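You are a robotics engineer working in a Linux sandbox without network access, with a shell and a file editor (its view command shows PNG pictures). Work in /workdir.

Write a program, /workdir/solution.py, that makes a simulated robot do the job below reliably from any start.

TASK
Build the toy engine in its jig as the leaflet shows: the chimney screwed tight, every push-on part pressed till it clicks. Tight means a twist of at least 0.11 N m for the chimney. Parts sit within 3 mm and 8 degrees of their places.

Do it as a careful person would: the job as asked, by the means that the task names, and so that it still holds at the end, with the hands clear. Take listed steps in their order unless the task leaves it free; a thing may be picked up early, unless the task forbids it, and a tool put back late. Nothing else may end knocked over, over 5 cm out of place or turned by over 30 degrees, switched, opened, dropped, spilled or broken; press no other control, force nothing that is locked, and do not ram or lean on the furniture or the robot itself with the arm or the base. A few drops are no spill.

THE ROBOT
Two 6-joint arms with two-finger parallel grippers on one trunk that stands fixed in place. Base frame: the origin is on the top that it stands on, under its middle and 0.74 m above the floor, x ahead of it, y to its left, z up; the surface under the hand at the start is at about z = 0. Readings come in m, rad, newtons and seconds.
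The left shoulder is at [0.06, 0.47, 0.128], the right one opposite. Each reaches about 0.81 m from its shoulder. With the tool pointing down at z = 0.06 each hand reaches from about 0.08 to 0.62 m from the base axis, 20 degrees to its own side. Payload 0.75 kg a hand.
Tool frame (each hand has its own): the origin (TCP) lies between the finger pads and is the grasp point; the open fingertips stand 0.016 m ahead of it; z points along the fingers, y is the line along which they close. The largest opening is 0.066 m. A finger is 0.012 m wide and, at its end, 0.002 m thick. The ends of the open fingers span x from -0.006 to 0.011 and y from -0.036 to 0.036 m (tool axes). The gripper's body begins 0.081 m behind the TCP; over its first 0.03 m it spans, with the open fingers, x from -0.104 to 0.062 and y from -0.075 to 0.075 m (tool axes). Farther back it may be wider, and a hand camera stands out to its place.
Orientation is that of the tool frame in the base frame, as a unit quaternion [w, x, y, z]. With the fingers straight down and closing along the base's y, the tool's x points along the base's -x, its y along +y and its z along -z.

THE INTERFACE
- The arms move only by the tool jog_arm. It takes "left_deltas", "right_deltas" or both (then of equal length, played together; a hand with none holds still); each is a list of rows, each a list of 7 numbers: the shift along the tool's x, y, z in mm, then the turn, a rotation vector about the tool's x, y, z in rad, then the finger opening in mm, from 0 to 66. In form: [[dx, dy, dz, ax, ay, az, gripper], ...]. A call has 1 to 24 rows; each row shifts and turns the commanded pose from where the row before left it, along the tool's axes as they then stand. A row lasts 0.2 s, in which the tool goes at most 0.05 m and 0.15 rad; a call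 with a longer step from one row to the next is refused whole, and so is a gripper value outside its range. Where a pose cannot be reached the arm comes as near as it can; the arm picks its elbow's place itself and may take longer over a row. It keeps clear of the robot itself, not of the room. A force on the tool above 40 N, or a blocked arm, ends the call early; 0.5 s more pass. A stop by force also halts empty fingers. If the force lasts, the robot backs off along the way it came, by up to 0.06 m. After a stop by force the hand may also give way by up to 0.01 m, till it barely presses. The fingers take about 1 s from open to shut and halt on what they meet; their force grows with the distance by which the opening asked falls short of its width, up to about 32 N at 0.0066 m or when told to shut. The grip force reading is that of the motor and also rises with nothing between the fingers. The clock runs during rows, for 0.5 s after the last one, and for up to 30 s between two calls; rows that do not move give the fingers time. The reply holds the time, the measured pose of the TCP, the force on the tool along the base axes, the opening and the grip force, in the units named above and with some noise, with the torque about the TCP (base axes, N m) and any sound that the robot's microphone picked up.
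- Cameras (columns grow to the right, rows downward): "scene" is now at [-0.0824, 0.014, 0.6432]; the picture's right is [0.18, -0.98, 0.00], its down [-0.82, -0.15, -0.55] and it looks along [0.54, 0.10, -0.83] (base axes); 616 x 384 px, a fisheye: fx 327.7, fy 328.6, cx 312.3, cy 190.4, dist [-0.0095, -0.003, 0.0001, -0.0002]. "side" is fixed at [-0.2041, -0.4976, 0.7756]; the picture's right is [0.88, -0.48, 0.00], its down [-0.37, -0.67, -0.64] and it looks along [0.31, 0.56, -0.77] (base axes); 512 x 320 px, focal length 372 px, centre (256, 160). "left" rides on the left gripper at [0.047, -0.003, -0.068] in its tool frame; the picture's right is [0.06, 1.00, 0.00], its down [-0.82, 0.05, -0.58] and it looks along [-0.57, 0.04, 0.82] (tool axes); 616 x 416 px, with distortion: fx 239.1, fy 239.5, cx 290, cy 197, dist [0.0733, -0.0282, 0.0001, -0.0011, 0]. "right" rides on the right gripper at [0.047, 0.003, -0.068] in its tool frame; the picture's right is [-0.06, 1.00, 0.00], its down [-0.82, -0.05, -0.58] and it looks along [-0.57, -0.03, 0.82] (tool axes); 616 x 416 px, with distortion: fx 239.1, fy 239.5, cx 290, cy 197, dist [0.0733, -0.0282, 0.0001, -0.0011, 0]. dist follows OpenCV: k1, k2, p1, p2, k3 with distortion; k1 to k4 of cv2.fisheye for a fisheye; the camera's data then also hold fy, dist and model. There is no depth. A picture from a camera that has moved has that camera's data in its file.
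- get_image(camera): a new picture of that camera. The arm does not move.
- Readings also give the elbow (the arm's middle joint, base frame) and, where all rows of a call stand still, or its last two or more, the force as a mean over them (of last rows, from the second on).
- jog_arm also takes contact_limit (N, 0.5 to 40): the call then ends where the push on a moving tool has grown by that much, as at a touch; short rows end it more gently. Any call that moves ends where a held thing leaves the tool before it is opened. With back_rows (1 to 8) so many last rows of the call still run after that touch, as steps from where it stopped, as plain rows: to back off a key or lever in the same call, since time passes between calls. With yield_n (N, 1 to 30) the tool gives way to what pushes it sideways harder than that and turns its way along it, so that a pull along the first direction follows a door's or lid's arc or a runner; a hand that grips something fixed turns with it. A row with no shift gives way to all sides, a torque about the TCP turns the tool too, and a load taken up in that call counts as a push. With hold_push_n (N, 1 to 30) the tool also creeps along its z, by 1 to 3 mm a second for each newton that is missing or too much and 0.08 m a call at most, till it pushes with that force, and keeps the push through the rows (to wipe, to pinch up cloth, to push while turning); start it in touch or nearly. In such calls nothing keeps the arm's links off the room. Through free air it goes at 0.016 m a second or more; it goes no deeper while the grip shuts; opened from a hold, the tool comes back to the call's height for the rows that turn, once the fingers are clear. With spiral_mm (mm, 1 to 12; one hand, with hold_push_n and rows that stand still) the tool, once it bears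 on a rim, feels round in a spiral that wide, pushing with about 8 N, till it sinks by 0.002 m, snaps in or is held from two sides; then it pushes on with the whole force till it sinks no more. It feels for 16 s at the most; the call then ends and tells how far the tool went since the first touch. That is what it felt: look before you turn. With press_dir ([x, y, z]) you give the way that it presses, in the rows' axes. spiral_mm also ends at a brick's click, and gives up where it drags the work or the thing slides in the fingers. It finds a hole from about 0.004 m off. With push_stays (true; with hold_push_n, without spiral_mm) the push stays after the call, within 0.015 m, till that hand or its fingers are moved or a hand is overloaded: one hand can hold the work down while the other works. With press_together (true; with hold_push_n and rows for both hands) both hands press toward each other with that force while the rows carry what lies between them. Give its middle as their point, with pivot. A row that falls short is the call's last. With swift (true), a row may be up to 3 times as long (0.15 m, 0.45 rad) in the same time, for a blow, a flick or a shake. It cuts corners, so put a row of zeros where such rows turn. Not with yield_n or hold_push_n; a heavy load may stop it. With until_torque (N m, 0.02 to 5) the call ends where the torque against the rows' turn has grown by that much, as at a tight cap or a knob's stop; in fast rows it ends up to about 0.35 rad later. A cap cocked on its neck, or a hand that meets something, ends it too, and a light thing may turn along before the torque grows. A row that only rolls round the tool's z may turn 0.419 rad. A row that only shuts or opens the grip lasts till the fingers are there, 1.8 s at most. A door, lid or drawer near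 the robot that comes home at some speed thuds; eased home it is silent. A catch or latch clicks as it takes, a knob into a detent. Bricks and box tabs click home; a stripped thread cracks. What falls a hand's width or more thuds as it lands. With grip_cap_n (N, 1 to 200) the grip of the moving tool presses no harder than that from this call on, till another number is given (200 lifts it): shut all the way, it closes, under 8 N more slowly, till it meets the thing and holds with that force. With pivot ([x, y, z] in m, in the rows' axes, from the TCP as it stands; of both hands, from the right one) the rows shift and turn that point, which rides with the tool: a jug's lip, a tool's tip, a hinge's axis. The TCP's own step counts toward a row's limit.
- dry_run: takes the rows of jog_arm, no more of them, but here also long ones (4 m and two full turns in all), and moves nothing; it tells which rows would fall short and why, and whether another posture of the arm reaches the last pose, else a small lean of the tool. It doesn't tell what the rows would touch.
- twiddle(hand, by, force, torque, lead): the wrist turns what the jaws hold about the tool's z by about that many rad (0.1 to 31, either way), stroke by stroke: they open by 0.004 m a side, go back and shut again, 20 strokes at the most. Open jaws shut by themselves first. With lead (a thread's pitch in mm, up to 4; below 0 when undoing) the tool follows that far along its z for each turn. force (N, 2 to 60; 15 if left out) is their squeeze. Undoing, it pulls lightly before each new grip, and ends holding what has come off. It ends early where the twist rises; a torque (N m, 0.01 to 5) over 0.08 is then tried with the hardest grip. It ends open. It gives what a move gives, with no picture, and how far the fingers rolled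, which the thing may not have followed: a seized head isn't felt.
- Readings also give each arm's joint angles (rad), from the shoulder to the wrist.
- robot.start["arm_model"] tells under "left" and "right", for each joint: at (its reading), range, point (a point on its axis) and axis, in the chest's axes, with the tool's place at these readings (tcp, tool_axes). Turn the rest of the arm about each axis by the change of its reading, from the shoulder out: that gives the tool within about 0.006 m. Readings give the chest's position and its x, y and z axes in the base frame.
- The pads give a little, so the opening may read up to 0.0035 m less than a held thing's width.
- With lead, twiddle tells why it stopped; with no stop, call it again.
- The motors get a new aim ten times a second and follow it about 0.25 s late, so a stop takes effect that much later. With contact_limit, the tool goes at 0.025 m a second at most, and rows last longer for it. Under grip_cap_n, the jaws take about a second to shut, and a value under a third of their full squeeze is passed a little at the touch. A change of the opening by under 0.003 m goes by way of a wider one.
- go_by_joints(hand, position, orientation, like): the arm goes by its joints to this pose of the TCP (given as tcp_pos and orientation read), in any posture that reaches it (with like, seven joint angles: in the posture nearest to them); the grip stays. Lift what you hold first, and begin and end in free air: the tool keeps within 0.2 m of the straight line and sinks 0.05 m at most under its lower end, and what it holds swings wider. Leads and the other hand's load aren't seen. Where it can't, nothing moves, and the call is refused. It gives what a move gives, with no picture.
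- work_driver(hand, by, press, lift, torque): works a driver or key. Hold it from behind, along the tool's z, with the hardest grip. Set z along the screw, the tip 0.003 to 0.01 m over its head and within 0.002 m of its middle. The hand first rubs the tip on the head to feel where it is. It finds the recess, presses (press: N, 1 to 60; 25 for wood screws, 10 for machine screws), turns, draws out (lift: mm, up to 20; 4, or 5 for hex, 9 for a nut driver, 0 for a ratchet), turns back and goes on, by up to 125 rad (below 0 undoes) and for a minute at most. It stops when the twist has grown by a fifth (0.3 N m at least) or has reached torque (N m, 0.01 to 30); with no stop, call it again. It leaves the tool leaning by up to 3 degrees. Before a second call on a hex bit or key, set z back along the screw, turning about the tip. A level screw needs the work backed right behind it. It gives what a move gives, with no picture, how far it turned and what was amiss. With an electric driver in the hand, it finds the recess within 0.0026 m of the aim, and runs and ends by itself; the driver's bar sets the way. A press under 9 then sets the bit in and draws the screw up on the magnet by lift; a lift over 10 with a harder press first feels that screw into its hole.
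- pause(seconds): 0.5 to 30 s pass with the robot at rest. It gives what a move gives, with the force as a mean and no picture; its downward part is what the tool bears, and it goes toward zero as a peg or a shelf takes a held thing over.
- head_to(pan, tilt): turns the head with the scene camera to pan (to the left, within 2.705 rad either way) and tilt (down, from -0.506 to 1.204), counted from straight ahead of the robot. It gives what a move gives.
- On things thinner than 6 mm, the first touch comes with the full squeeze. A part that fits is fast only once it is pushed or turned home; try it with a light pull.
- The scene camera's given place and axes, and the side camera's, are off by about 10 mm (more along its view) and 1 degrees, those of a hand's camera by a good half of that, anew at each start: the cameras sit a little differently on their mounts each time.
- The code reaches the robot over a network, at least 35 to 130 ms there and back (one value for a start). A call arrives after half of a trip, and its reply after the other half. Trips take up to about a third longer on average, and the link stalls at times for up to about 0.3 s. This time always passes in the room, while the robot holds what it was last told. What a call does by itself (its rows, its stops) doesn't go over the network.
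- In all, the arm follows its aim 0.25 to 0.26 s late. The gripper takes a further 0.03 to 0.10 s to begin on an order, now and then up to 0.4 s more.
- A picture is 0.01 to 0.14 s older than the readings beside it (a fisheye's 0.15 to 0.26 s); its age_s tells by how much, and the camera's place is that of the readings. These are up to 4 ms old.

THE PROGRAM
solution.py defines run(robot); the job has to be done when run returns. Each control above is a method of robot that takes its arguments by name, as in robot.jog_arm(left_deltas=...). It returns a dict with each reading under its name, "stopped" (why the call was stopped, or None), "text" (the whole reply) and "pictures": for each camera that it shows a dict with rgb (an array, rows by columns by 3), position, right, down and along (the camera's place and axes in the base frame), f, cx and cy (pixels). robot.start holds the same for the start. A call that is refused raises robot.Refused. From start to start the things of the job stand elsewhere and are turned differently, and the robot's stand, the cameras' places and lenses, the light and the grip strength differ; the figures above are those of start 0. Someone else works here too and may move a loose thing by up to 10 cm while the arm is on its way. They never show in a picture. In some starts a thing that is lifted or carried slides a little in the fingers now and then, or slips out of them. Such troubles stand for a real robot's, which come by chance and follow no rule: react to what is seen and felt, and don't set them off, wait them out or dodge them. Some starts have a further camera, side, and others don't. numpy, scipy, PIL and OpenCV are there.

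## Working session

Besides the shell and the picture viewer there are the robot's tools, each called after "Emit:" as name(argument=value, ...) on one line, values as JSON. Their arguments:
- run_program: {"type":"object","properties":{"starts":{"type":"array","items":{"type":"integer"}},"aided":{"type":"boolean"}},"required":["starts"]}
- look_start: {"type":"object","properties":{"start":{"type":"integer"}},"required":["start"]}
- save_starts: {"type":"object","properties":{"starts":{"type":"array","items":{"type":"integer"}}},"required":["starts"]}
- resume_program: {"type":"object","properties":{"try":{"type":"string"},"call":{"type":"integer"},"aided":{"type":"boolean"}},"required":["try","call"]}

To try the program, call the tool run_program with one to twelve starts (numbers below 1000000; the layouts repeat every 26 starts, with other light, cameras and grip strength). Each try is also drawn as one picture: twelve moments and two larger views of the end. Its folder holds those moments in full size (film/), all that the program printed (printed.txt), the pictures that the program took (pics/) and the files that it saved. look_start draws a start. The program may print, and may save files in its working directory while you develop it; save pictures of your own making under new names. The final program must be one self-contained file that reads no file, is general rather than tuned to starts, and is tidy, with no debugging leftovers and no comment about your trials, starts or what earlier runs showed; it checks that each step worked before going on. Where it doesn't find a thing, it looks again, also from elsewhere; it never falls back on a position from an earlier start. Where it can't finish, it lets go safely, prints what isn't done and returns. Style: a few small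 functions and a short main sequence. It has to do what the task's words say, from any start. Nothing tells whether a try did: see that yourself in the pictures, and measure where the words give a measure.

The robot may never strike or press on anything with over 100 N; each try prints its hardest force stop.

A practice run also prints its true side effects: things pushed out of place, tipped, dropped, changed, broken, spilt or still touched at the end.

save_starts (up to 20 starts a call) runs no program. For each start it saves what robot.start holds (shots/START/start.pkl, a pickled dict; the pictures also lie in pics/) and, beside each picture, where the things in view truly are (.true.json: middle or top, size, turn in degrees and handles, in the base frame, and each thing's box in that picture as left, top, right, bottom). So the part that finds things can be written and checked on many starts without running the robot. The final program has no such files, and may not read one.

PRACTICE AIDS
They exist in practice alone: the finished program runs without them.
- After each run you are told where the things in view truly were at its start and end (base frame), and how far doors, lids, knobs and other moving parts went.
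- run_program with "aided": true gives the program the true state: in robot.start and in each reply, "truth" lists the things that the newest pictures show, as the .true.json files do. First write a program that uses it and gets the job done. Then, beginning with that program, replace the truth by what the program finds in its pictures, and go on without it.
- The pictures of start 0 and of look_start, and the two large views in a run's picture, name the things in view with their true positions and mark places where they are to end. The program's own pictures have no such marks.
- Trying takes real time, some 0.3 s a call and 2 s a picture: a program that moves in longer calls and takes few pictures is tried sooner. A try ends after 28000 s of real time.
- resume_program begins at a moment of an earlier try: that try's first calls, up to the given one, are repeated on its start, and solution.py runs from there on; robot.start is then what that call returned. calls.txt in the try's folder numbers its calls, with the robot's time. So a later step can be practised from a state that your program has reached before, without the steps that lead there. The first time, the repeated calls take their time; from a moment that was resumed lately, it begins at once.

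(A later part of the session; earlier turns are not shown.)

```bash
cd /workdir && cat src/d_arm.py src/e_calibration.py
```

```text
# ---------------------------------------------------------------- the arms

JOINTS = [0, 1, 3, 4, 5, 6]
TRAIL = np.array([1.5, 11, 6, 2, 2.5, 2.5]) / 1000  # how far friction keeps each joint behind its aim (rad)
STIFFNESS = np.array([43, 265, 227, 10, 37, 10])  # N m / rad
MARGINS = np.array([0.1, 0.03, 0.03, 0.4, 0.1, 0.1])  # how far planned ways keep each joint from its stops (rad)
FINGERS_DOWN = pose(turn=np.pi * Y)
PAD = flat(2.3, 0, 16)  # the middle of the fingertips in the tool's frame


class Arm:
    """One arm. Its true joint angles are the read ones plus offsets; all poses asked of it are true ones."""

    def __init__(self, robot, side):
        start, model = robot.start, robot.start['arm_model'][side]
        chest = framed(start['chest position'], *start['chest axes'])
        self.robot, self.side, self.opening, self.held = robot, side, 66.0, None
        self.snaps = self.pops = 0  # how often it has heard a joint take, and come loose
        self.axes = unit(np.array(model['axis'])[JOINTS] @ chest[:3, :3].T)
        self.pivots = carry(chest, np.array(model['point'])[JOINTS] * 1000)
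        self.outward, self.elbow_room = np.sign(self.pivots[0, 1]), 40
        self.rest, self.limits = np.array(model['at'])[JOINTS], np.array(model['range'])[JOINTS]
        self.rest_tool = chest @ framed(model['tcp'], *model['tool_axes'])
        self.given_mount = inv(self.rest_tool) @ View(start['pictures'][side]).given
        self.mount, self.offsets, self.pole = self.given_mount, np.zeros(6), alone('pole')
        self.note(start)
        self.command, self.sag, self.trail = pose(self.tool[:3, 3] + 6 * Z) @ FINGERS_DOWN, 0, TRAIL
        self.sag = (self.joints - self.aim).clip(-0.03, 0.03)

    def chain(self, joints):
        """The tool's pose at these joint angles, and how each joint moves it."""
        T, axes, pivots = np.eye(4), [], []
        for axis, pivot, angle in zip(self.axes, self.pivots, joints - self.rest):
            axes.append(T[:3, :3] @ axis)
            pivots.append(carry(T, pivot))
            T = T @ pose(pivot, axis * angle) @ pose(-pivot)
        T = T @ self.rest_tool
        return T, np.c_[np.cross(axes, T[:3, 3] - pivots), axes].T

    def solve(self, target, joints):
        """The joint angles near these that give the pose, or None."""
        for _ in range(25):
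            T, slopes = self.chain(joints)
            change = np.linalg.lstsq(slopes, gap(T, target), rcond=None)[0]
            joints = joints + change / max(1, abs(change).max() / 0.4)
            if abs(change).max() < 1e-4:
                return joints
        return None

    def note(self, reply):
        w, *xyz = reply[self.side + '_orientation']
        read = pose(np.array(reply[self.side + '_tcp_pos']) * 1000, Rotation.from_quat([*xyz, w]).as_rotvec())
        rough = np.array(reply[self.side + '_joint angles'])[JOINTS]
        fine = self.solve(read, rough)
        self.joints = rough if fine is None else fine
        self.gap = reply[self.side + '_finger_gap'] * 1000
        self.twist = -read[:3, 2] @ reply[self.side + '_torque']
        heard = reply['text'].partition('heard:')[2].partition('\n')[0]
        self.snaps, self.pops = self.snaps + heard.count('snap'), self.pops + heard.count('pop')
        self.reply = reply

    @property
    def tool(self):
        return self.chain(self.joints + self.offsets)[0]

    @property
    def aim(self):
        """The read joint angles at which the arm would come to rest but for friction."""
        joints = self.solve(self.command, self.joints)
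        return self.joints if joints is None else joints + self.sag

    def look(self):
        """A new picture, with the pose of the camera that took it."""
        view = View(self.robot.get_image(camera=self.side)['pictures'][self.side])
        view.joints, view.pose, view.fingers = self.joints, self.tool @ self.mount, placed(fingers(self.gap), inv(self.mount))
        view.expect([])
        return view

    def deltas(self, poses):
        return {self.side + '_deltas': [[*unstep(inv(a) @ b).tolist(), float(self.opening)] for a, b in zip(poses, poses[1:])]}

    def send(self, aims, **options):
        """Plays these aims; tells whether they ran to their end. A stop that was not asked for is a trouble."""
        poses = [self.command]
        for aim in aims:
            poses += between(poses[-1], self.chain(aim - self.sag)[0], 48, 0.145)
        for first in range(0, len(poses) - 1, 24):
            try:
                self.note(self.robot.jog_arm(**self.deltas(poses[first:first + 25]), **options))
            except self.robot.Refused as refusal:
                raise Trouble(refusal) from None
            stop = self.reply['stopped'] or 'out of reach' * ('out of reach' in self.reply['text'])
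            if stop:
                self.command = self.chain(self.joints)[0]
                if 'asked' in stop:
                    return False
                if 'left the tool' in stop:
                    self.held = None
                if 'out of reach' in self.reply['text']:
                    self.back_off(22 * ("robot's body" in self.reply['text']))
                raise Trouble(stop)
        self.command = poses[-1]
        return True

    def back_off(self, aside=0):
        """Rises, straightens the hand, and moves by so many mm away from the post or its own foot, whichever is nearer."""
        away = min(((self.command[:3, 3] - foot) * (1, 1, 0) for foot in (0, self.pivots[0])), key=norm)
        T = pose(aside * unit(away) + 15 * Z) @ turned(self.command, 0.4 * np.cross(Z, self.command[:3, 2]))
        self.note(self.robot.jog_arm(**self.deltas([self.command, *between(self.command, T, 10, 0.1)])))
        self.command = self.chain(self.joints)[0] if self.reply['stopped'] or 'out of reach' in self.reply['text'] else T

    def route(self, targets, pace, margin=0):
        """Read joint angles along straight lines through these poses, or None where one is out of reach."""
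        T, joints, way = self.tool, self.joints + self.offsets, []
        stops = self.limits.T * [[1], [-1]]
        bounds = (np.outer((1, -1), self.joints) - 0.15).clip(stops, stops + margin)
        for target in targets:
            for T in between(T, target, pace, pace / 300):
                joints = self.solve(T, joints)
                if joints is None or (np.outer((1, -1), joints - self.offsets) < bounds).any():
                    return None
                way.append(joints - self.offsets)
        return way

    def heading(self, T):
        """The tool's turn about the upright, counted so that the wrist does not pass its stop."""
        swing = np.arctan2(*(T[:3, 3] - self.pivots[0])[1::-1])
        return swing + (yaw_of(T @ FINGERS_DOWN) - swing + np.pi) % (2 * np.pi) - np.pi

    def strain(self, poses):
        """What each pose costs for a nearly straight arm or wrist, or for an elbow that sticks out past the table."""
        shoulder, elbow, _, wrist = self.pivots[1:5]
        upper, fore, tool = norm(np.diff([shoulder, elbow, wrist, self.rest_tool[:3, 3]], axis=0))
        way, pointing = np.array(poses)[:, :3] @ (0, 0, -tool, 1) - shoulder, np.array(poses)[:, :3, 2]
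        span, ahead = norm(way), unit(way * (1, 1, 0))
        rise = np.arcsin(way[:, 2] / span) + np.arccos(np.clip((upper ** 2 + span ** 2 - fore ** 2) / (2 * upper * span), -1, 1))
        elbow, side = upper * (np.cos(rise)[:, None] * ahead + np.outer(np.sin(rise), Z)), np.cross(Z, ahead)
        bend = np.hypot((np.cross(side, unit(way - elbow)) * pointing).sum(1).clip(0), (side * pointing).sum(1))
        out = self.outward * elbow[:, 1] - self.elbow_room
        excess = np.maximum([(out + 35) / 5, (span + 20 - upper - fore) / 2.2, (0.45 - bend) * 15], 0)
        return np.where((out > 0) | (bend < 0.07), np.inf, (excess ** 2).sum(0))

    def allows(self, targets):
        """Whether the arm can pass through these poses without meeting the robot."""
        way = self.route(targets, 120, MARGINS)
        if way is None or len(way) > 24:
            return False
        poses = [self.command, *[self.chain(joints - self.sag)[0] for joints in way]]
        return 'would fall short' not in self.robot.dry_run(**self.deltas(poses))['text']

    def go(self, *targets, pace=35, free=True):
        """Moves through these poses, each joint's aim leading it by as much as it trails; learns that in free air."""
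        way = self.route(targets, pace)
        if way is None:
            self.back_off()
            raise Trouble('out of reach')
        before = [self.joints, *way][-min(len(way) + 1, 3)]
        moves = np.diff([self.joints, *way], axis=0)
        sense = np.clip(np.where(abs(moves) > 0.001, moves, way - self.joints) / 0.001, -1, 1)
        aims = list(way + sense * self.trail)
        self.send(aims + aims[-1:] * 2)
        if free:
            lag, moved = aims[-1] - self.joints, self.joints - before
            sense = np.sign(np.where(abs(moved) > 0.002, moved, lag))
            excess = lag - np.where(abs(moved) > 0.002, sense * self.trail, lag.clip(-self.trail, self.trail))
            self.sag = self.sag - 0.6 * excess
            self.trail = (self.trail + 0.1 * sense * excess * (pace < 10)).clip(0.5 * TRAIL, 1.6 * TRAIL)

    def ease(self, target, within=(0.5, 0.6, 1.5)):
        """Creeps to a pose nearby till it is within so many mm."""
        for attempt in range(5):
            miss = abs(gap(self.tool, target))
            say('ease', attempt, gap(target, self.tool)[:3], self.sag * 1000, self.trail * 1000, self.joints) if attempt > 1 and miss[:3].max() > 4 else 0
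            if attempt > 1 and miss[:3].max() > 7.5:
                raise Trouble('something is in the way')
            if (miss > np.r_[within, [0.6 * DEG] * 3]).any():
                self.go(target, pace=4)

    def grip(self, opening):
        self.opening = min(opening, 66)
        self.send([self.aim] * 3)

    def torques(self, force):
        """The joint torques that bear down with this force (N), and with none sideways."""
        return self.chain(self.joints + self.offsets)[1][2] * -force / 1000

    def push(self, force):
        """Bears down by aiming the soft joints beyond where they are."""
        aim = self.joints + self.torques(force) / STIFFNESS + self.trail * np.clip(self.torques(force), -1, 1)
        self.send([*np.linspace(self.aim, aim, 5)[1:], aim, aim])

    def relax(self):
        self.send([self.joints] * 3)


# ---------------------------------------------------------------- calibration

JOINT_ERRORS = np.array([0.7, 0.5, 0.7, 2, 2, 2.5]) * DEG


def calibrate(arms, jig, sightings):
    """Sets the arms' joint offsets and camera mounts that explain the sightings best; gives the jig's pose.

    A sighting is an arm, its read joint angles (None for its own fingers), a fitted pose and that pose's doubt.
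    """
    usual = np.r_[30, 30, 1, 0.002, 0.002, 0.1, np.tile(np.r_[JOINT_ERRORS, [5] * 3, [0.6 * DEG] * 3], len(arms))]
    errors = np.zeros(len(usual))
    for round_ in range(8):
        rows, misses = [np.diag(1 / usual)], [errors / usual]
        for arm, joints, seen, doubt in sightings:
            own, slopes = 6 + 12 * arms.index(arm), np.zeros((6, len(usual)))
            T = arm.given_mount @ step(errors[own + 6:own + 12]) @ seen
            slopes[:, own + 6:own + 12] = adjoint(inv(seen))
            if joints is not None:
                tool, by_joint = arm.chain(joints + errors[own:own + 6])
                slopes[:, :6] = -np.eye(6)
                slopes[:, own:own + 6] = adjoint(inv(T) @ pose(turn=-unstep(tool)[3:])) @ by_joint
                T = inv(jig @ step(errors[:6])) @ tool @ T
            scale = inv(np.linalg.cholesky(doubt))
            if round_ > 2:
                scale /= np.sqrt(1 + (norm(scale @ unstep(T)) / 4) ** 2)
            rows.append(scale @ slopes)
            misses.append(scale @ unstep(T))
        errors -= np.linalg.lstsq(np.vstack(rows), np.concatenate(misses), rcond=None)[0]
    for arm, own in zip(arms, errors[6:].reshape(-1, 12)):
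        arm.offsets, arm.mount = own[:6], arm.given_mount @ step(own[6:])
    return jig @ step(errors[:6])


def viewpoint(arm, point, distance, yaw=0, pitch=0, roll=0):
    """A tool pose from which the hand's camera sees a point between the fingers (angles in degrees)."""
    T = (flat(0, 0, 0, (yaw - 90) * arm.outward * DEG) @ pose(turn=-pitch * DEG * Y)
         @ pose(turn=-roll * arm.outward * DEG * X) @ FINGERS_DOWN)
    T[:3, 3] = point - T[:3, :3] @ (arm.mount[:3, 3] + distance * unit(np.array([-0.42, 0, 0.9])))
    return T


def learn_arm(bench, arm, first_guess, sightings):
    """Looks at the jig from many sides to learn where the hand and its camera truly are."""
    good = 0
    for *angles, roll in ((270, 0, 0, 0), (250, 30, 8, 0), (250, -30, 8, 0), (280, 0, 25, 0), (220, 0, -18, 0),
                          (220, 0, 0, 18), (220, 0, 0, -14), (170, 0, 0, 0)):
        if not bench.visit(arm, [viewpoint(arm, bench.jig[:3, 3], *angles, roll + more) for more in (0, 8, 16, 26)]):
            continue
        view = arm.look()
        guess, doubt = bench.jig, doubt_at(bench.jig, view.pose, 4, 2 if good < 3 else 1)
        if not good:
            for _, found in Looks(alone('jig')).find([view], bench.jig[:3, 3], 80, count=1):
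                guess = found @ flat(0, 0, 0, np.pi * (found[:2, 0] @ guess[:2, 0] < 0))
            doubt = spread((8, 8, 12), (3, 3, 4))
        fit = Fit(view, alone('jig'), inv(view.pose) @ guess, doubt, view.fingers)
        say('jig', angles, fit.quality)
        if fit.quality > 0.55:
            good += 1
            sightings.append((arm, view.joints, fit.pose, 2 * fit.doubt + doubt_at(bench.jig, view.pose, 0.7, 0.15)))
            if good > 3:
                fit = Fit(view, fingers(66), inv(arm.mount), doubt_at(arm.tool, view.pose, 2, 0.3))
                sightings += [(arm, None, fit.pose, 9 * fit.doubt + spread(0.3, 0.3))] * bool(fit.quality > 0.5)
            bench.jig = calibrate(bench.arms, first_guess, sightings)
    say('learnt', six(bench.jig), arm.offsets / DEG, six(inv(arm.given_mount) @ arm.mount))
    if good < 5:
        raise Trouble(f'the {arm.side} hand does not see the jig well enough')
    arm.pole += alone('pole', arm.tool @ inv(arm.chain(arm.joints)[0]))  # the arm also keeps clear of where its readings put the pole
```

```bash
cd /workdir && cat src/f_bench.py
```

```text
# ---------------------------------------------------------------- the work place

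HAND = np.vstack([Shape([solid], 14).points for solid in (
    box(DARK, (-24, 24), (-75, 75), (-111, -81)), box(DARK, (-8, 8), (-75, 75), (-111, -81)),
    box(DARK, (-112, -20), (-22, 22), (-150, -95)), box(DARK, (-112, -20), (-7, 7), (-150, -95)),
    box(DARK, (20, 62), (-14, 14), (-90, -60)), box(DARK, (-40, 40), (-40, 40), (-230, -111)))])
FINGER = Shape([(DARK, np.vstack([box(DARK, (-4, 8.5), (0, 2), [16])[1], box(DARK, (-19, 25), (0, 30), [-40])[1]]))], 5).points
PARKING = ((290, 440, 140), (240, 440, 140), (330, 400, 160), (300, 300, 200))
HEAD_TURNS = ((0, 1.2), (0.8, 1.1), (-0.8, 1.1), (0, 0.8), (2, 1.2), (-2, 1.2))


def hand(opening):
    """Points on the hand, in the tool's frame."""
    return np.vstack([HAND, FINGER + (0, opening / 2, 0), FINGER * (1, -1, 1) - (0, opening / 2, 0)])


def seat_of(part):
    return flat(part.seat[0], 0, part.seat[1])


def centre_of(part, T):
    return carry(T, middle_of(part.name))


@cache
def looks(name, rest):
    return Looks(alone(name, rests(name)[rest]))


class Bench:
    """The robot, and what it knows of the things round it."""

    def __init__(self, robot):
        self.robot, self.arms = robot, [Arm(robot, 'left'), Arm(robot, 'right')]
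        self.jig = self.engine = self.table = None
        self.todo, self.built, self.loose, self.fallen = WORKS + BODY, [], {}, {}
        self.tried, self.slid = [], []  # the grasps that failed, and the parts that slid in the fingers
        self.fixtures = alone('post') + [(SHAPES['shoulder'], flat(*arm.pivots[0, :2])) for arm in self.arms]

    def others(self, but=None):
        """All things that stand about, as (shape, pose) pairs."""
        loose = [(SHAPES[part.name], T) for part, T in self.loose.items() if part != but]
        return self.fixtures + loose + placed(self.built, self.engine)

    def lose(self, part, where):
        """Notes that a part, last at this pose, may now lie anyhow."""
        self.loose.pop(part, None)
        self.fallen[part] = where

    def room(self, arm, poses, opening, but=None):
        """How near the hand, with what it holds, comes to anything at each of these poses."""
        points = [hand(opening)]
        if arm.held is not None and but is None:
            load = SHAPES[self.todo[0].name].points
            for swing in (-0.2, 0.2):
                points.append(carry(turned(PAD, swing * Y) @ inv(PAD) @ arm.held, load[::len(load) // 120 + 1]))
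        points = np.array([carry(T, np.vstack(points)) for T in poses])
        return np.minimum(clearance(points, self.others(but)).min(1), points[:, :len(HAND), 2].min(1) + 2)

    def plan(self, arm, target, then=()):
        """The way up, across and down to a pose that keeps clearest of everything and allows what comes then."""
        start, ways = arm.tool, []
        spin = (arm.heading(target) - arm.heading(start)) / 2 * Z
        for height in (0, 75, 95, 120, 150, 190, 240):
            first, last = (raised(T, max(height - T[2, 3], 0)) for T in (start, target))
            half = gap(turned(first, spin), turned(last, -spin)) / 2
            middle = pose(half[:3]) @ turned(turned(first, spin), half[3:])
            away = unit((middle[:3, 3] - arm.pivots[0]) * (1, 1, 0))
            for aside in (0 * X, half[:3] * (1, -1, 0), half[:3] * (-1, 1, 0), 60 * X, -60 * X, 50 * away, 110 * away):
                way = [first, pose(aside) @ middle, last, target]
                poses = [T for a, b in zip([start, *way], way) for T in between(a, b, 15, 0.12)]
                strain = arm.strain(poses)[2:].sum() / 4
                if strain < np.inf:
                    crowding = np.maximum(22 - self.room(arm, poses, max(arm.opening, arm.gap)), 0)
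                    ways.append((-len(poses) - strain - (crowding ** 2).sum() / 8, way))
        return next((way for _, way in best_first(ways)[:6] if arm.allows([*way, *then])), None)

    def travel(self, arm, target):
        way = self.plan(arm, target)
        if way is None:
            raise Trouble('no clear way')
        say('way', [T[:3, 3].round() for T in way])
        arm.go(*way)

    def visit(self, arm, targets):
        """Goes to the first of these poses that is free and can be reached; tells whether there was one."""
        for target in targets:
            way = self.room(arm, [target], 66)[0] > 15 and self.plan(arm, target)
            if way:
                arm.go(*way)
                return True
        return False

    def park(self, arm):
        """Takes the hand out of the way, and out of the view of the head's camera."""
        targets = [flat(x, y * arm.outward, z, -90 * DEG * arm.outward) @ FINGERS_DOWN for x, y, z in PARKING]
        if self.jig is None and norm(gap(arm.tool, targets[0])[:3]) > 40:
            arm.go(flat(240, arm.tool[1, 3], 200) @ FINGERS_DOWN, targets[0])
        if min(norm(gap(arm.tool, target)[:3]) for target in targets) > 40:
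            self.visit(arm, targets)

    def work_with(self, front):
        """Gives the arm on that end of the jig, and parks the other."""
        idle, arm = sorted(self.arms, key=lambda arm: (arm.pivots[0] @ self.jig[:3, 0]) * (1 if front else -1))
        self.park(idle)
        self.engine = raised(self.jig, BED)
        return arm

    def loose_joints(self):
        """How many of the push-on parts that are on have not clicked, or have popped since."""
        return sum(part.clicks for part in WORKS + BODY if part not in self.todo) - sum(arm.snaps - arm.pops for arm in self.arms)

    def head_views(self):
        """Pictures from the head in one direction after another, set right by the jig once that is known."""
        for pan, tilt in HEAD_TURNS:
            for arm in self.arms:
                self.park(arm)
            self.robot.head_to(pan=pan, tilt=tilt)
            view = View(self.robot.get_image(camera='scene')['pictures']['scene'])
            if self.jig is not None:
                group = alone('jig') + placed(self.built, flat(0, 0, BED))
                fit = Fit(view, group, inv(view.pose) @ self.jig, doubt_at(self.jig, view.pose, (10, 10, 15), 1))
                say('anchor', fit.quality, six(inv(view.pose) @ self.jig @ inv(fit.pose)))
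                view.pose = self.jig @ inv(fit.pose) if fit.quality > 0.35 else view.pose
            yield view

    def find(self, group, enough, bias=0.08):
        """Where a large thing stands, and the picture that shows it; None if no picture shows it half well enough."""
        middle, heading = (np.zeros(3), 0) if self.jig is None else (self.jig[:3, 3], yaw_of(self.jig))
        found = [(0.6 * enough, None, None)]
        for view in self.head_views():
            found = best_first(found + [(score, T, view) for score, T in Looks(group).find([view], middle, 520, heading, bias)
                                        if self.table is None or self.margin(T[:3, 3]) > -40])
            say('large', [(round(score, 2), T is not None and six(T).round()) for score, T, _ in found[:3]])
            if found[0][0] > enough:
                break
        return found[0][1:]

    def find_jig(self):
        """The jig's front is the end with the red arrow."""
        T, view = self.find(alone('jig'), 0.15)
        if T is None:
            raise Trouble('the jig is not to be seen')
        arrow = np.array([[(end * x, y, 5.4) for x in (98, 101, 104) for y in (-3, 0, 3)] for end in (1, -1)])
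        redness = sample(view.tints, view.project(carry(inv(view.pose) @ T, arrow)))[..., 0].max(1)
        say('arrow', redness)
        self.jig = T @ flat(0, 0, 0, np.pi * redness.argmax())

    def find_table(self):
        """The table's outline, which also tells how far the elbows may stick out."""
        view = next(self.head_views())
        grid = np.stack(np.meshgrid(np.arange(-700, 700, 10), np.arange(-900, 900, 10), [0]), -1)[:, :, 0]
        points = carry(inv(view.pose), grid)
        table = (sample(view.like(TABLE), view.project(points)) > 0.3) & view.shows(points)
        table = grid[cv2.morphologyEx(table.astype(np.uint8), cv2.MORPH_OPEN, np.ones((3, 3))) > 0, :2]
        self.table = ConvexHull(table).equations
        for arm in self.arms:
            arm.elbow_room = max(np.percentile(arm.outward * (table[:, 1] - arm.pivots[0, 1]), 99.7) - 85, 25)
            say('elbow room', arm.elbow_room)

    def find_fixtures(self):
        """The table, the leaflet on its stand, and the rack with the wheelsets."""
        self.find_table()
        self.fixtures = self.fixtures[:3] + alone('jig', self.jig)
        leaflet, _ = self.find(alone('leaflet'), 0.2, bias=1)
        rack, _ = self.find(alone('rack') + [(SHAPES[part.name], flat(x, 0, RACK)) for part, x in SLOTS.items()], 0.1)
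        if leaflet is not None:
            self.fixtures += alone('leaflet', leaflet)
        if rack is not None:
            rack = rack @ flat(0, 0, 0, np.pi * (rack[:2, 0] @ self.jig[:2, 0] < 0))
            self.fixtures += alone('rack', rack)
            self.loose = {part: rack @ flat(x, 0, RACK) for part, x in SLOTS.items()}

    def margin(self, points):
        """How far inside the table's edge the outermost of these points lies."""
        return -(np.atleast_2d(points)[:, :2] @ self.table[:, :2].T + self.table[:, 2]).max()

    def spot(self, views, part, middle, radius):
        """Where a part may lie, as (score, pose) pairs: upright, unless it has fallen; askew only if two views show it."""
        found, others = [], self.others(part)
        for view in views:
            view.expect(others)
        for i, rest in enumerate(rests(part.name)[:None if part in self.fallen else 1]):
            for score, T in looks(part.name, i).find(views, middle, radius, yaw_of(self.jig), count=6 // len(views), askew=len(views) > 1):
                centre = centre_of(part, T @ rest)[None]
                if self.margin(centre) > -20 and clearance(centre, others)[0] > (0 if part in self.fallen else 6):
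                    found.append((score, T @ rest))
        return best_first(found)

    def survey(self):
        """Finds the parts on the table, the large ones first, looking round till all are found."""
        for view in self.head_views():
            for part in sorted(set(self.todo) - set(self.loose), key=lambda part: (-size_of(part.name), part)):
                for score, T in self.spot([view], part, self.jig[:3, 3], 520)[:1]:
                    say('survey', part.name, score, six(T))
                    if score > 0.1:
                        self.loose[part] = T
            if len(self.loose) == len(self.todo):
                return


# ---------------------------------------------------------------- finding a part that was moved or fell

def hand_views(bench, arm, point, distance, most):
    """Pictures of a point from different sides, as far as the hand can go there."""
    views, arm.opening = [], 66
    for pitch, roll in ((0, 0), (0, 26), (26, 0), (-22, 10), (22, 32), (0, -22)):
        if len(views) < most and bench.visit(arm, [viewpoint(arm, point, distance, yaw, pitch, roll) for yaw in (0, 30, -30, 60)]):
            views.append(arm.look())
    return views


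def explain(bench, views, part, where):
    """(score, pose) pairs for the part, the best first: just where it was thought to lie, or anywhere near."""
    found, rest = bench.spot(views, part, centre_of(part, where), 110), rests(part.name)
    twin, i = max(product(where @ twins(part.name), range(len(rest))), key=lambda pair: pair[0][2, :3] @ rest[pair[1]][2, :3])
    score, T = looks(part.name, i).judge(views, twin @ inv(rest[i]), askew=len(views) > 1)
    say('explain', score, [(round(score, 2), six(inv(where) @ T).round()) for score, T in found[:3]])
    return best_first([(score * (1.1 if len(views) == 1 else 0.85), T @ rest[i]), *found])


def leads(bench, arm, part, last):
    """Poses at which a lost part may be: where it was last, then what wide pictures show, the nearer the likelier."""
    yield last
    tried = [centre_of(part, last)]
    wide = (view for point in [tried[0] * (1, 1, 0), *[carry(bench.jig, (x, y, 0)) for x in (-230, 230, 0) for y in (-80, 120)]]
            for view in hand_views(bench, arm, point, 280, 1))
    for view in chain(islice(wide, 1), bench.head_views(), wide):
        found, before = bench.spot([view], part, tried[0], 480), len(tried)
        for score, T in best_first((score / (1 + norm(gap(last, T)[:2]) / 400), T) for score, T in found):
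            if score > 0.05 and len(tried) < before + 2 and norm((centre_of(part, T) - tried)[:, :2]).min() > 25:
                say('lead', score, six(T))
                tried.append(centre_of(part, T))
                yield T


def search_for(bench, arm, part):
    """Checks one lead after another from close by, asking less of the pictures the longer it takes."""
    found = []
    for count, where in enumerate(leads(bench, arm, part, bench.fallen.setdefault(part, bench.jig))):
        views = hand_views(bench, arm, centre_of(part, where), 140 + size_of(part.name), 2)
        found = best_first(found + explain(bench, views, part, where)) if views else found
        if found and found[0][0] > 0.24 * 0.85 ** count:
            break
    if not found or found[0][0] < 0.08:
        raise Trouble('it is not to be seen')
    say('FOUND', part.name, found[0][0], six(found[0][1]))
    bench.loose[part] = where = found[0][1]
    if tilt_of(where) < DEG and clearance(carry(where, SHAPES[part.name].points), bench.others(part)).min() > 4:
        del bench.fallen[part]
```

```bash
cd /workdir && cat src/g_work.py
```

```text
# ---------------------------------------------------------------- picking up and putting down

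# A way to take hold of a part: the part's pose, the tool's pose in its frame, its width between the fingers,
# and whether it can be put on like that.
Grasp = namedtuple('Grasp', 'part tool width final')
JAWS = np.array(list(product((-2, 2.3, 6.5), np.arange(-60, 60.1), range(-8, 17, 4))))


def final_tool(part, lean, cant=0):
    """The tool's pose in the part's frame as it puts the part on; the chimney is held on the wrist's axis."""
    (x, z), facing = part.hold, np.pi * (part in BODY)
    tips = pose((x - lean / 7, 0, z + abs(lean) / 15), cant * DEG * X) @ pose(turn=lean * DEG * Y) @ flat(0, 0, 0, facing)
    return tips @ FINGERS_DOWN @ inv(PAD) @ flat(PAD[0, 3] * (part.name == 'chimney'), 0)


def final_tools(bench, arm, part):
    """Those poses, the best first; where the head's pole leaves the hand too little room, it also leans aside."""
    tools = [final_tool(part, lean, cant * np.sign(inv(bench.jig)[1, 3])) for cant in (0, 2.5, 5) for lean in part.leans]
    room = [clearance(carry(bench.engine @ seat_of(part) @ tool, hand(part.width + 5)), arm.pole, 3.0).min() for tool in tools]
    return [tool for tool, mm in zip(tools, room) if mm > max(room) - 2.5][:len(part.leans)]


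def final_grasps(bench, arm, part, where):
    """(merit, grasp) for holding the part so that it can go straight on."""
    seat = bench.engine @ seat_of(part)
    for (rank, tool), T in product(enumerate(final_tools(bench, arm, part)), where @ twins(part.name)):
        turn = gap(seat @ tool, T @ tool)[3:]
        if tilt_of(T @ tool @ FINGERS_DOWN) < 35 * DEG and abs(T[2, 1]) < 0.35:
            strain = arm.strain([raised(seat @ tool, max(part.hover + 8, 55))])[0]
            yield 25 - 2 * rank - strain - 6 * norm(turn[:2]) - 30 * abs(T[2, 1]) - abs(turn[2]), Grasp(T, tool, part.width, True)


def other_grasps(part, where):
    """(merit, grasp) for holding the part anyhow, to stand it elsewhere: the more from its top the better."""
    where = max(where @ twins(part.name), key=lambda T: T[2, 2] - 2 * abs(T[2, 1]))
    points = SHAPES[part.name].points
    middle, lowest = carry(where, np.minimum(middle_of(part.name), points.mean(0))), carry(where, points)[:, 2].min()
    lines = [(0, np.cos(a), np.sin(a)) for a in np.arange(0, 180, 12) * DEG] if part.name == 'boiler' else np.eye(3)
    for line, side, lean, aside in product(lines @ where[:3, :3].T, (1, -1), (0, -15, 15, -30, 30, -39, 44), (0, -0.35, 0.35)):
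        across, down = side * line, unit(line * line[2] - Z)
        if abs(across[2]) < 0.62:
            T = framed(middle / 1000, np.cross(across, down), across, down) @ pose(aside * size_of(part.name) * X, -lean * DEG * Y)
            tool = inv(where) @ T @ flat(0, 0, min(10, (middle[2] - lowest - 3 - abs(lean) / 12) / -T[2, 2])) @ inv(PAD)
            inside = JAWS[clearance(carry(tool, JAWS), alone(part.name), 1) < 0.5, 1]
            if len(inside) and np.ptp(inside) < 59:
                slant = tilt_of(tool @ FINGERS_DOWN) / DEG
                tool = tool @ flat(0, (inside.min() + inside.max()) / 2)
                yield -abs(lean) / 10 - slant / 10 - max(slant - 40, 0) / 2 - 30 * abs(aside), Grasp(where, tool, np.ptp(inside), False)


def cramp(bench, arm, T, opening, part):
    """How awkward it is for the hand to come to this pose along its fingers."""
    poses = [T, T @ flat(0, 0, -35), T @ flat(0, 0, -70), raised(T, 50)]
    return arm.strain(poses).max() + max(10 - bench.room(arm, poses, min(opening, 66), part).min(), 0) ** 2 / 2


def hover_over(bench, arm, part):
    """Brings the open hand before the part, for the best grasp that the arm can take."""
    def drawbacks(T, width):
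        failures = sum(np.exp(-norm(gap(T, before) / (6, 6, 6, 0.5, 0.5, 0.5)) ** 2) for before in bench.tried)
        return cramp(bench, arm, T, width + 12, part) + 25 * failures

    grasps = [*final_grasps(bench, arm, part, bench.loose[part]), *other_grasps(part, bench.loose[part])]
    grasps = best_first((merit - drawbacks(grasp.part @ grasp.tool, grasp.width), grasp) for merit, grasp in grasps)
    for merit, grasp in [pair for pair in grasps if pair[0] > -120][:12]:
        T, arm.opening = grasp.part @ grasp.tool, min(grasp.width + 12, 66)
        way = bench.plan(arm, T @ flat(0, 0, -70), [flat(x, y, -2) @ T for x, y in ((4, 4), (4, -4), (-4, -4), (-4, 4))])
        say('grasp', merit, grasp.final, grasp.width, six(grasp.tool @ FINGERS_DOWN), way and [T[:3, 3].round() for T in way])
        if way:
            arm.go(*way)
            bench.loose[part] = grasp.part
            return grasp
    raise Trouble('the hand cannot get at it')


def see_loose(bench, view, part, mm):
    """Sets the loose part's pose from a picture; tells whether it shows there."""
    where, tilt = bench.loose[part], 2 * mm if part in bench.fallen else 0.4
    doubt = doubt_at(where, pose(centre_of(part, where)), (mm, mm, 1 + tilt / 3), (tilt, tilt, mm))
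    fit = Fit(view, alone(part.name), inv(view.pose) @ where, doubt, seen_from(view, bench.others(part)))
    bench.loose[part] = view.pose @ fit.pose
    say('see', part.name, fit.quality, fit.count, six(inv(where) @ bench.loose[part]))
    return fit.quality > SHOWS


def reach_for(bench, arm, part):
    """Follows the part to where it now lies, till the hand stands before it; gives the grasp."""
    for _ in range(5):
        if part not in bench.loose:
            search_for(bench, arm, part)
        grasp, view = hover_over(bench, arm, part), arm.look()
        if part not in SLOTS and part not in bench.fallen:
            score, T = explain(bench, [view], part, grasp.part)[0]
            if score > 0.08:
                bench.loose[part] = min(T @ twins(part.name), key=lambda T: norm(gap(grasp.part, T)[3:]))
        seen = see_loose(bench, view, part, 3)
        shift, turn = norm(gap(grasp.part, bench.loose[part]).reshape(2, 3))
        if not seen or shift > 20:
            bench.lose(part, bench.loose[part])
        elif shift < 10 and turn < 8 * DEG:
            return grasp
    raise Trouble('it is not where it seemed to be')


def pick(bench, arm, part):
    """Picks the part up; tells whether it is held so that it can go on."""
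    grasp = reach_for(bench, arm, part)
    bench.tried.append(bench.loose[part] @ grasp.tool)
    depth = min(-carry(inv(grasp.tool @ PAD), SHAPES[part.name].corners)[:, 2].min(), 32)
    for back in (depth + 8, 0):
        T = bench.loose[part] @ grasp.tool
        arm.go(T @ flat(0, 0, -back - 2), pace=10)
        arm.ease(T @ flat(0, 0, -back), (1, 1, 1))
        if back and not see_loose(bench, arm.look(), part, 1.5):
            raise Trouble('it has been moved')
    shift = gap(inv(grasp.tool), inv(arm.tool) @ bench.loose[part])[:3]
    arm.grip(0)
    say('gripped', arm.gap, shift)
    if not -4.5 < arm.gap - grasp.width < 3:
        raise Trouble('the fingers missed it')
    del bench.loose[part], bench.tried[-1]
    arm.held = pose(shift * (1, 0, 1)) @ inv(grasp.tool)
    lift(arm, part)
    see_held(bench, arm, arm.look(), 1.5)
    return grasp.final


def lift(arm, part):
    """Lifts the held part, first drawing it out from under the rim of the arm's own foot."""
    ways = (carry(arm.tool @ arm.held, SHAPES[part.name].corners) - arm.pivots[0]) * (1, 1, 0)
    under = 120 - norm(ways).min()
    if under > 0:
        arm.go(raised(arm.tool, 5), pose(under * unit(ways.mean(0))) @ raised(arm.tool, 6), pace=5)
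    arm.go(raised(arm.tool, 30), pace=8)


def see_held(bench, arm, view, slack):
    """Sets the held part's pose in the hand from a picture; it may have slid by about slack mm, or by much more."""
    fits = []
    for mm in (slack, 5):
        doubt = doubt_at(arm.held, PAD, (mm, min(mm, 1.2), mm), (0.4, 1.5 * mm, 0.4))
        fits.append(Fit(view, alone(bench.todo[0].name), inv(arm.mount) @ arm.held, doubt, seen_from(view, bench.others()), mm > 0.5))
        if fits[0].quality > 0.6:
            break
    fit = fits[-1] if fits[-1].quality > fits[0].quality + 0.08 else fits[0]
    say('held', [round(fit.quality, 2) for fit in fits], six(inv(arm.held) @ arm.mount @ fit.pose))
    if fit.quality < SHOWS:
        raise Trouble('it does not show in the hand')
    arm.held = arm.mount @ fit.pose


def let_go(arm, wider=4.5):
    """Opens by so many mm, and draws the fingers up along their faces."""
    arm.relax()
    arm.held = None
    arm.grip(arm.gap + wider)
    start = arm.tool
    up = unit(Z - start[:3, 1] * start[2, 1])
    arm.go(pose(18 * up) @ start, pace=4, free=False)
    arm.go(pose(40 * up) @ start, pace=6)
    arm.opening = min(arm.gap + 16, 66)
    arm.go(pose(40 * up + 15 * Z) @ start, pace=12)


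def ways_to_stand(arm, part):
    """(merit, pose) for the held part at the origin: as near to upright as the hand's slant allows."""
    held = max(arm.held @ twins(part.name), key=lambda T: -T[2, 2])
    slant, corners = tilt_of(FINGERS_DOWN @ held), SHAPES[part.name].corners
    axis = unit(np.cross(inv(held)[:3, 2], -Z))
    for left, yaw in product({max(slant - most * DEG, 0) for most in (38, 44, 60, 75)}, (0, -25, 25, -90, 90, 180)):
        T = flat(0, 0, 0, yaw * DEG) @ pose(turn=left * axis)
        T = raised(T, -carry(T, corners)[:, 2].min())
        drop = max(8 - carry(T @ inv(held), HAND)[:, 2].min(), 0)
        heading = (T @ twins(part.name))[:, 0, 0].max()
        yield 8 * heading - left / DEG / 4 - drop / 2, raised(T, drop), held


def put_aside(bench, arm, part):
    """Stands the held part on a free spot of the table where it is easy to take hold of."""
    corners, side, spots = SHAPES[part.name].points[::15], 1 if part in BODY else -1, []
    for (merit, T, held), x, y in product(ways_to_stand(arm, part), range(130, 300, 30), range(-120, 160, 30)):
        where = bench.jig @ flat(side * x, y) @ T
        points = carry(where, corners)
        inside = -(points[:, :2] @ bench.table[:, :2].T + bench.table[:, 2]).max()
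        crowding = 30 - min(clearance(points, bench.others()).min(), inside - 15)
        spots.append((merit - crowding - arm.strain([where @ inv(held)])[0] - norm(gap(arm.tool, where)[:2]) / 100, where))
    tools = [flat(0, 0, 0, yaw_of(bench.jig)) @ rests(part.name)[0] @ tool for tool in final_tools(bench, arm, part)[:2]]
    spots = [(merit - cramp(bench, arm, where @ inv(held), arm.gap + 5, part)
              - min(cramp(bench, arm, flat(*where[:2, 3]) @ tool, part.width + 12, part) for tool in tools), where)
             for merit, where in best_first(spots)[:250]]
    for merit, where in best_first(spots)[:12]:
        way = bench.plan(arm, raised(where @ inv(held), 25), [where @ inv(held), raised(where @ inv(held), 55)])
        say('spot', merit, six(where), bool(way))
        if way:
            arm.held = held
            arm.go(*way)
            with suppress(Trouble):
                see_held(bench, arm, arm.look(), 1)
            arm.go(raised(where @ inv(arm.held), 8), pace=5)
            arm.go(raised(where @ inv(arm.held), 1), pace=3)
            if carry(where, corners)[:, 2].min() < 4:
                arm.push(3)
            bench.lose(part, flat(*centre_of(part, where)[:2], 0, yaw_of(where)) @ rests(part.name)[0])
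            if tilt_of(where) < 3 * DEG:
                bench.loose[part] = bench.fallen.pop(part)
            return let_go(arm)
    raise Trouble('there is no free spot for it')


# ---------------------------------------------------------------- putting the parts on

def see_engine(bench, view, mm, hidden_by):
    """Sets the engine's pose, as this hand finds it, from a picture."""
    group = bench.built + alone('jig', flat(0, 0, -BED))
    fit = Fit(view, group, inv(view.pose) @ bench.engine, doubt_at(bench.engine, view.pose, mm, 0.25), seen_from(view, hidden_by), mm > 1)
    say('engine', fit.quality, fit.count, np.sqrt(np.diag(fit.doubt))[:3], six(inv(bench.engine) @ view.pose @ fit.pose))
    if fit.quality > 0.35:
        bench.engine = view.pose @ fit.pose


def sight(bench, arm, part, mm):
    view = arm.look()
    see_held(bench, arm, view, mm / 1.5)
    see_engine(bench, view, mm, alone(part.name, arm.tool @ arm.held))


def over_seat(bench, arm, part, height, x=0, y=0):
    """The tool's pose that holds the part so far from its seat."""
    return bench.engine @ seat_of(part) @ flat(x, y, height) @ inv(arm.held)


def off_seat(bench, part, T):
    """The shift (mm) and turn (degrees) of a part at T from its seat."""
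    return unstep(inv(bench.engine @ seat_of(part)) @ T) / (1, 1, 1, DEG, DEG, DEG)


def line_up(bench, arm, part):
    """Brings the part over its seat, looking first from beside it, where it hides less of the engine."""
    aside = 32 * np.sign(bench.jig[:2, 1] @ bench.jig[:2, 3])
    bench.travel(arm, over_seat(bench, arm, part, part.hover + 8, y=aside + 10 * np.sign(aside)))
    arm.go(over_seat(bench, arm, part, part.hover, y=aside), pace=5)
    sight(bench, arm, part, 2)
    arm.go(over_seat(bench, arm, part, part.hover), pace=6)
    arm.ease(over_seat(bench, arm, part, part.hover), (1, 1, 3))
    sight(bench, arm, part, 0.7)
    for height in np.arange(part.hover - 8, part.entry + 3, -8):
        arm.go(over_seat(bench, arm, part, height), pace=4)


def check_hold(bench, arm, part):
    """The fingers have to clear the engine when the part is home."""
    points = [carry(T, shape.points) for shape, T in placed(fingers(part.width), seat_of(part) @ inv(arm.held))]
    say('hold', clearance(np.vstack(points), bench.built + alone('jig', flat(0, 0, -BED))).min())
    if clearance(np.vstack(points), bench.built + alone('jig', flat(0, 0, -BED))).min() < 0.2 and bench.slid.count(part) < 3:
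        bench.slid.append(part)
        raise Trouble('it has slid in the fingers')


def aim_at_seat(bench, arm, part, x=0, y=0):
    """Brings the part to just above where it may first touch."""
    arm.ease(over_seat(bench, arm, part, part.entry + 3, x, y))
    sight(bench, arm, part, 0.6)
    check_hold(bench, arm, part)
    arm.ease(over_seat(bench, arm, part, part.entry, x, y))
    say('entry', off_seat(bench, part, arm.tool @ arm.held))


def lower(bench, arm, part, x, y):
    """Lowers the part onto its seat and presses it, harder and harder while it goes in."""
    def left():
        return off_seat(bench, part, arm.tool @ arm.held)[2]

    joints = bench.loose_joints()
    for height in (part.entry - 2.5, *np.arange(part.entry - 5, -1, -7)):
        arm.go(over_seat(bench, arm, part, height, x, y), pace=3, free=False)
        say('down', height, off_seat(bench, part, arm.tool @ arm.held))
        if left() > height + 7:
            break
    for force in (4, 8, 12, 16, 20):
        if bench.loose_joints() < joints:
            break
        arm.push(force)
        say('push', force, off_seat(bench, part, arm.tool @ arm.held), arm.reply.get(arm.side + '_mean force'))
        home = not part.clicks and left() < (5.5 if part.name == 'chimney' else 1.2)
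        if force > 4 and (home or left() > part.entry - 3):
            break
    arm.relax()


def insert(bench, arm, part):
    """Tries till the part is home, each time lifting it and aiming a little elsewhere."""
    snaps = arm.snaps
    for x, y in ((0, 0), (0, 0), (0.8, 0), (-0.8, 0), (0, 0.8), (0, -0.8)):
        aim_at_seat(bench, arm, part, x, y)
        if part.name == 'roof':  # it drops in by itself, and is pressed afterwards
            return arm.go(over_seat(bench, arm, part, 4.5), pace=3, free=False)
        lower(bench, arm, part, x, y)
        if part.clicks and arm.snaps > snaps:
            return
        sight(bench, arm, part, 1.2)
        off = off_seat(bench, part, arm.tool @ arm.held)
        say('relaxed', off)
        if not part.clicks and norm(off[:2]) < 2.6 and off[2] < (7 if part.name == 'chimney' else 3.2):
            return
        arm.go(raised(arm.tool, part.entry + 8 - off[2]), pace=4, free=False)
    raise Trouble('it does not go in')


def press_lightly(bench, arm, part):
    """Presses the roof with the shut fingertips, no harder than it takes to click: more would loosen the cab."""
    top = raised(bench.engine @ seat_of(part) @ final_tool(part, 0), SHAPES[part.name].corners[:, 2].max() - part.hold[1])
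    snaps = arm.snaps
    arm.grip(0)
    arm.go(raised(top, 20), pace=8)
    arm.ease(raised(top, 5), (1, 1, 1))
    arm.go(raised(top, 3), pace=2, free=False)
    for _ in range(26):
        if arm.snaps == snaps:
            arm.send([arm.aim + arm.torques(0.7) / STIFFNESS] * 3)
            say('tip', gap(top, arm.tool)[:3], arm.reply.get(arm.side + '_mean force'))
    arm.relax()
    arm.go(raised(top, 40), pace=6, free=False)
    arm.grip(66)


def press_again(bench, arm, part, tool):
    """Takes hold of a part where it sits, and presses it till it clicks."""
    arm.opening, joints = min(part.width + 14, 66), bench.loose_joints()
    tool = seat_of(part) @ tool
    bench.travel(arm, bench.engine @ tool @ flat(0, 0, -80))
    see_engine(bench, arm.look(), 2, alone(part.name, bench.engine @ seat_of(part)) * (part in bench.todo))
    arm.go(bench.engine @ tool @ flat(0, 0, -3), pace=6)
    arm.ease(bench.engine @ tool @ flat(0, 0, -1))
    arm.grip(0)
    for force in (4, 8, 12, 16):
        if bench.loose_joints() == joints:
            arm.push(force)
            say('again', force, gap(bench.engine @ tool, arm.tool)[:3], arm.reply.get(arm.side + '_mean force'))
    arm.relax()
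    arm.grip(part.width + 14)
    arm.go(arm.tool @ flat(0, 0, -80), pace=6, free=False)


def screw_down(bench, arm, part):
    """Turns the chimney that stands on its stud, stroke by stroke, till it is tight."""
    roll, place = np.eye(6)[5], (bench.engine @ seat_of(part))[:3, 3]
    x, y, _ = unit(place * (1, 1, 0)) + unit((place - arm.pivots[0]) * (1, 1, 0))
    arm.held, enough = None, 0.22
    for stroke in range(24):
        arm.grip(40)
        start = flat(*place + (part.hold[1] + 21 - min(0.3 * stroke, 4)) * Z, np.arctan2(y, x) + 70 * DEG) @ FINGERS_DOWN
        arm.go(start)
        arm.ease(start, (0.7, 0.7, 2))
        arm.grip(0)
        if abs(arm.gap - part.width) > 4.5:
            raise Trouble('the fingers missed it')
        arm.push(4)
        aim = arm.aim
        free = arm.send([aim + roll * angle for angle in np.arange(0.06, 2.1, 0.06)], until_torque=0.12)
        say('stroke', stroke, free, arm.gap, gap(start, arm.tool)[:3], arm.twist)
        twists = [0, 0]
        while not free and len(twists) < 25:
            arm.send([arm.aim + 0.03 * roll] * 2)
            twists.append(arm.twist)
            if min(twists[-2:]) > enough:
                say(np.array(twists))
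                arm.push(8)
                return let_go(arm, 14)
        enough = enough if free else max(enough - 0.03, 0.16)
    raise Trouble('it does not get tight')


def sits(bench, arm, part, height=0):
    """Looks whether the part, let go, sits in its place, or about so high over it."""
    view = arm.look()
    see_engine(bench, view, 1.2, alone(part.name, bench.engine @ seat_of(part)))
    expected = raised(bench.engine @ seat_of(part), height)
    fit = Fit(view, alone(part.name), inv(view.pose) @ expected, spread((1.5, 1.5, 2), 1.5), seen_from(view, bench.others(part)))
    shift, turn = norm(gap(expected, view.pose @ fit.pose).reshape(2, 3))
    say('SEAT', part.name, fit.quality, off_seat(bench, part, view.pose @ fit.pose))
    return fit.quality > 0.38 and shift < 2.6 + 2 * height and turn < 6 * DEG
```

```bash
cd /workdir && cat src/h_main.py; cat dev/ed.py
```

```text
def get_clear(bench, arm, part):
    """After a trouble: rises, and stands the part aside if it is still in the hand."""
    if arm.held is None or arm.gap < 5:
        bench.lose(part, bench.loose.get(part, flat(*(arm.tool @ PAD)[:2, 3]) @ rests(part.name)[0]))
        return let_go(arm)
    arm.go(raised(arm.tool, 30), pace=5, free=False)
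    with suppress(Trouble):
        see_held(bench, arm, arm.look(), 2)
    put_aside(bench, arm, part)


def clear_away(bench, arm):
    """Sets down what the hand still holds, on a free spot or else where it is, and parks the hand."""
    if arm.held is not None:
        with suppress(Trouble):
            get_clear(bench, arm, bench.todo[0])
    if arm.held is not None:
        with suppress(Trouble):
            arm.send(arm.route([raised(arm.tool, 18 - arm.tool[2, 3])], 4) or [], contact_limit=6)
        with suppress(Trouble):
            let_go(arm)
    with suppress(Trouble):
        bench.park(arm)


def take(bench, arm, part):
    """Picks the part up, first righting or shifting it where it lies awkwardly."""
    for _ in range(4):
        if pick(bench, arm, part):
            return
        put_aside(bench, arm, part)
    raise Trouble('it lies awkwardly')


def landed(bench, arm, part):
    """Whether a part that was lost over its seat has come to sit there."""
    seat = bench.engine @ seat_of(part)
    return (part not in bench.loose and norm(gap(bench.fallen[part], seat)[:2]) < 40
            and bench.visit(arm, [raised(seat @ tool, 55) for tool in final_tools(bench, arm, part)])
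            and sits(bench, arm, part, 2.5 * (part.name == 'chimney')))


def fasten(bench, arm, part, clicked):
    """Screws or presses the part that is in its place, and checks it by its twist, its click or its looks."""
    if part.name == 'chimney':
        return screw_down(bench, arm, part)
    if arm.opening == 0:
        let_go(arm, 11 if part in BODY else 4.5)
    if part.name == 'roof' and not clicked():
        press_lightly(bench, arm, part)
    elif part.clicks and not clicked():
        press_again(bench, arm, part, final_tools(bench, arm, part)[0])
    if not (clicked() if part.clicks else sits(bench, arm, part)):
        bench.loose[part] = bench.engine @ seat_of(part)
        raise Trouble('it does not sit right')


def put_on(bench, part):
    """Does one step of the leaflet with the arm on that end of the jig, beginning again after a trouble."""
    def clicked():
        return part.clicks and arm.snaps > snaps

    arm = bench.work_with(front=part in BODY)
    snaps = arm.snaps
    for attempt in range(8):
        try:
            if attempt and not clicked():
                get_clear(bench, arm, part)
            if not (attempt and (clicked() or landed(bench, arm, part))):
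                take(bench, arm, part)
                line_up(bench, arm, part)
                insert(bench, arm, part)
            return fasten(bench, arm, part, clicked)
        except Trouble as trouble:
            print(f'{part.name}: {trouble}')
            say('TROUBLE', part.name, trouble, six(arm.tool), arm.gap)
    raise Trouble(f'the {part.name} could not be put on')


def mend(bench):
    """After a pop: presses the parts that carry others once more, from behind and so under the roof's eaves."""
    for part, lean in ((BODY[6]._replace(hold=(-18.7, 8)), -40), (BODY[0]._replace(hold=(-10, 11)), 0)):
        if bench.loose_joints() > 0 and all(part.name != other.name for other in bench.todo):
            with suppress(Trouble):
                press_again(bench, bench.work_with(front=False), part, final_tool(part, lean))


def get_ready(bench):
    """Finds the jig and what stands round it, and calibrates both arms on the jig."""
    bench.find_jig()
    bench.find_fixtures()
    first_guess, sightings = bench.jig, []
    for arm in bench.arms:
        learn_arm(bench, arm, first_guess, sightings)
        bench.park(arm)
    bench.find_fixtures()
    bench.survey()


def run(robot):
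    bench = Bench(robot)
    try:
        get_ready(bench)
        for part in list(bench.todo):
            checkpoint(bench)
            put_on(bench, part)
            bench.built += alone(part.name, seat_of(part))
            bench.todo.remove(part)
            mend(bench)
        print('A push-on part has come loose.' if bench.loose_joints() > 0 else 'The engine is built.')
    except Trouble as trouble:
        print(f'Stopped: {trouble}. Not put on:', ', '.join(part.name for part in bench.todo))
    for arm in bench.arms:
        clear_away(bench, arm)
def edit(p,*pairs):
    p='/workdir/'+p; s=open(p).read()
    for a,b in pairs:
        assert s.count(a)==1,(p,a[:60],s.count(a))
        s=s.replace(a,b)
    open(p,'w').write(s)
def cut(p,start,end,new):
    p='/workdir/'+p; s=open(p).read(); i=s.index(start); j=s.index(end,i) if end else len(s)
    open(p,'w').write(s[:i]+new+s[j:])
```

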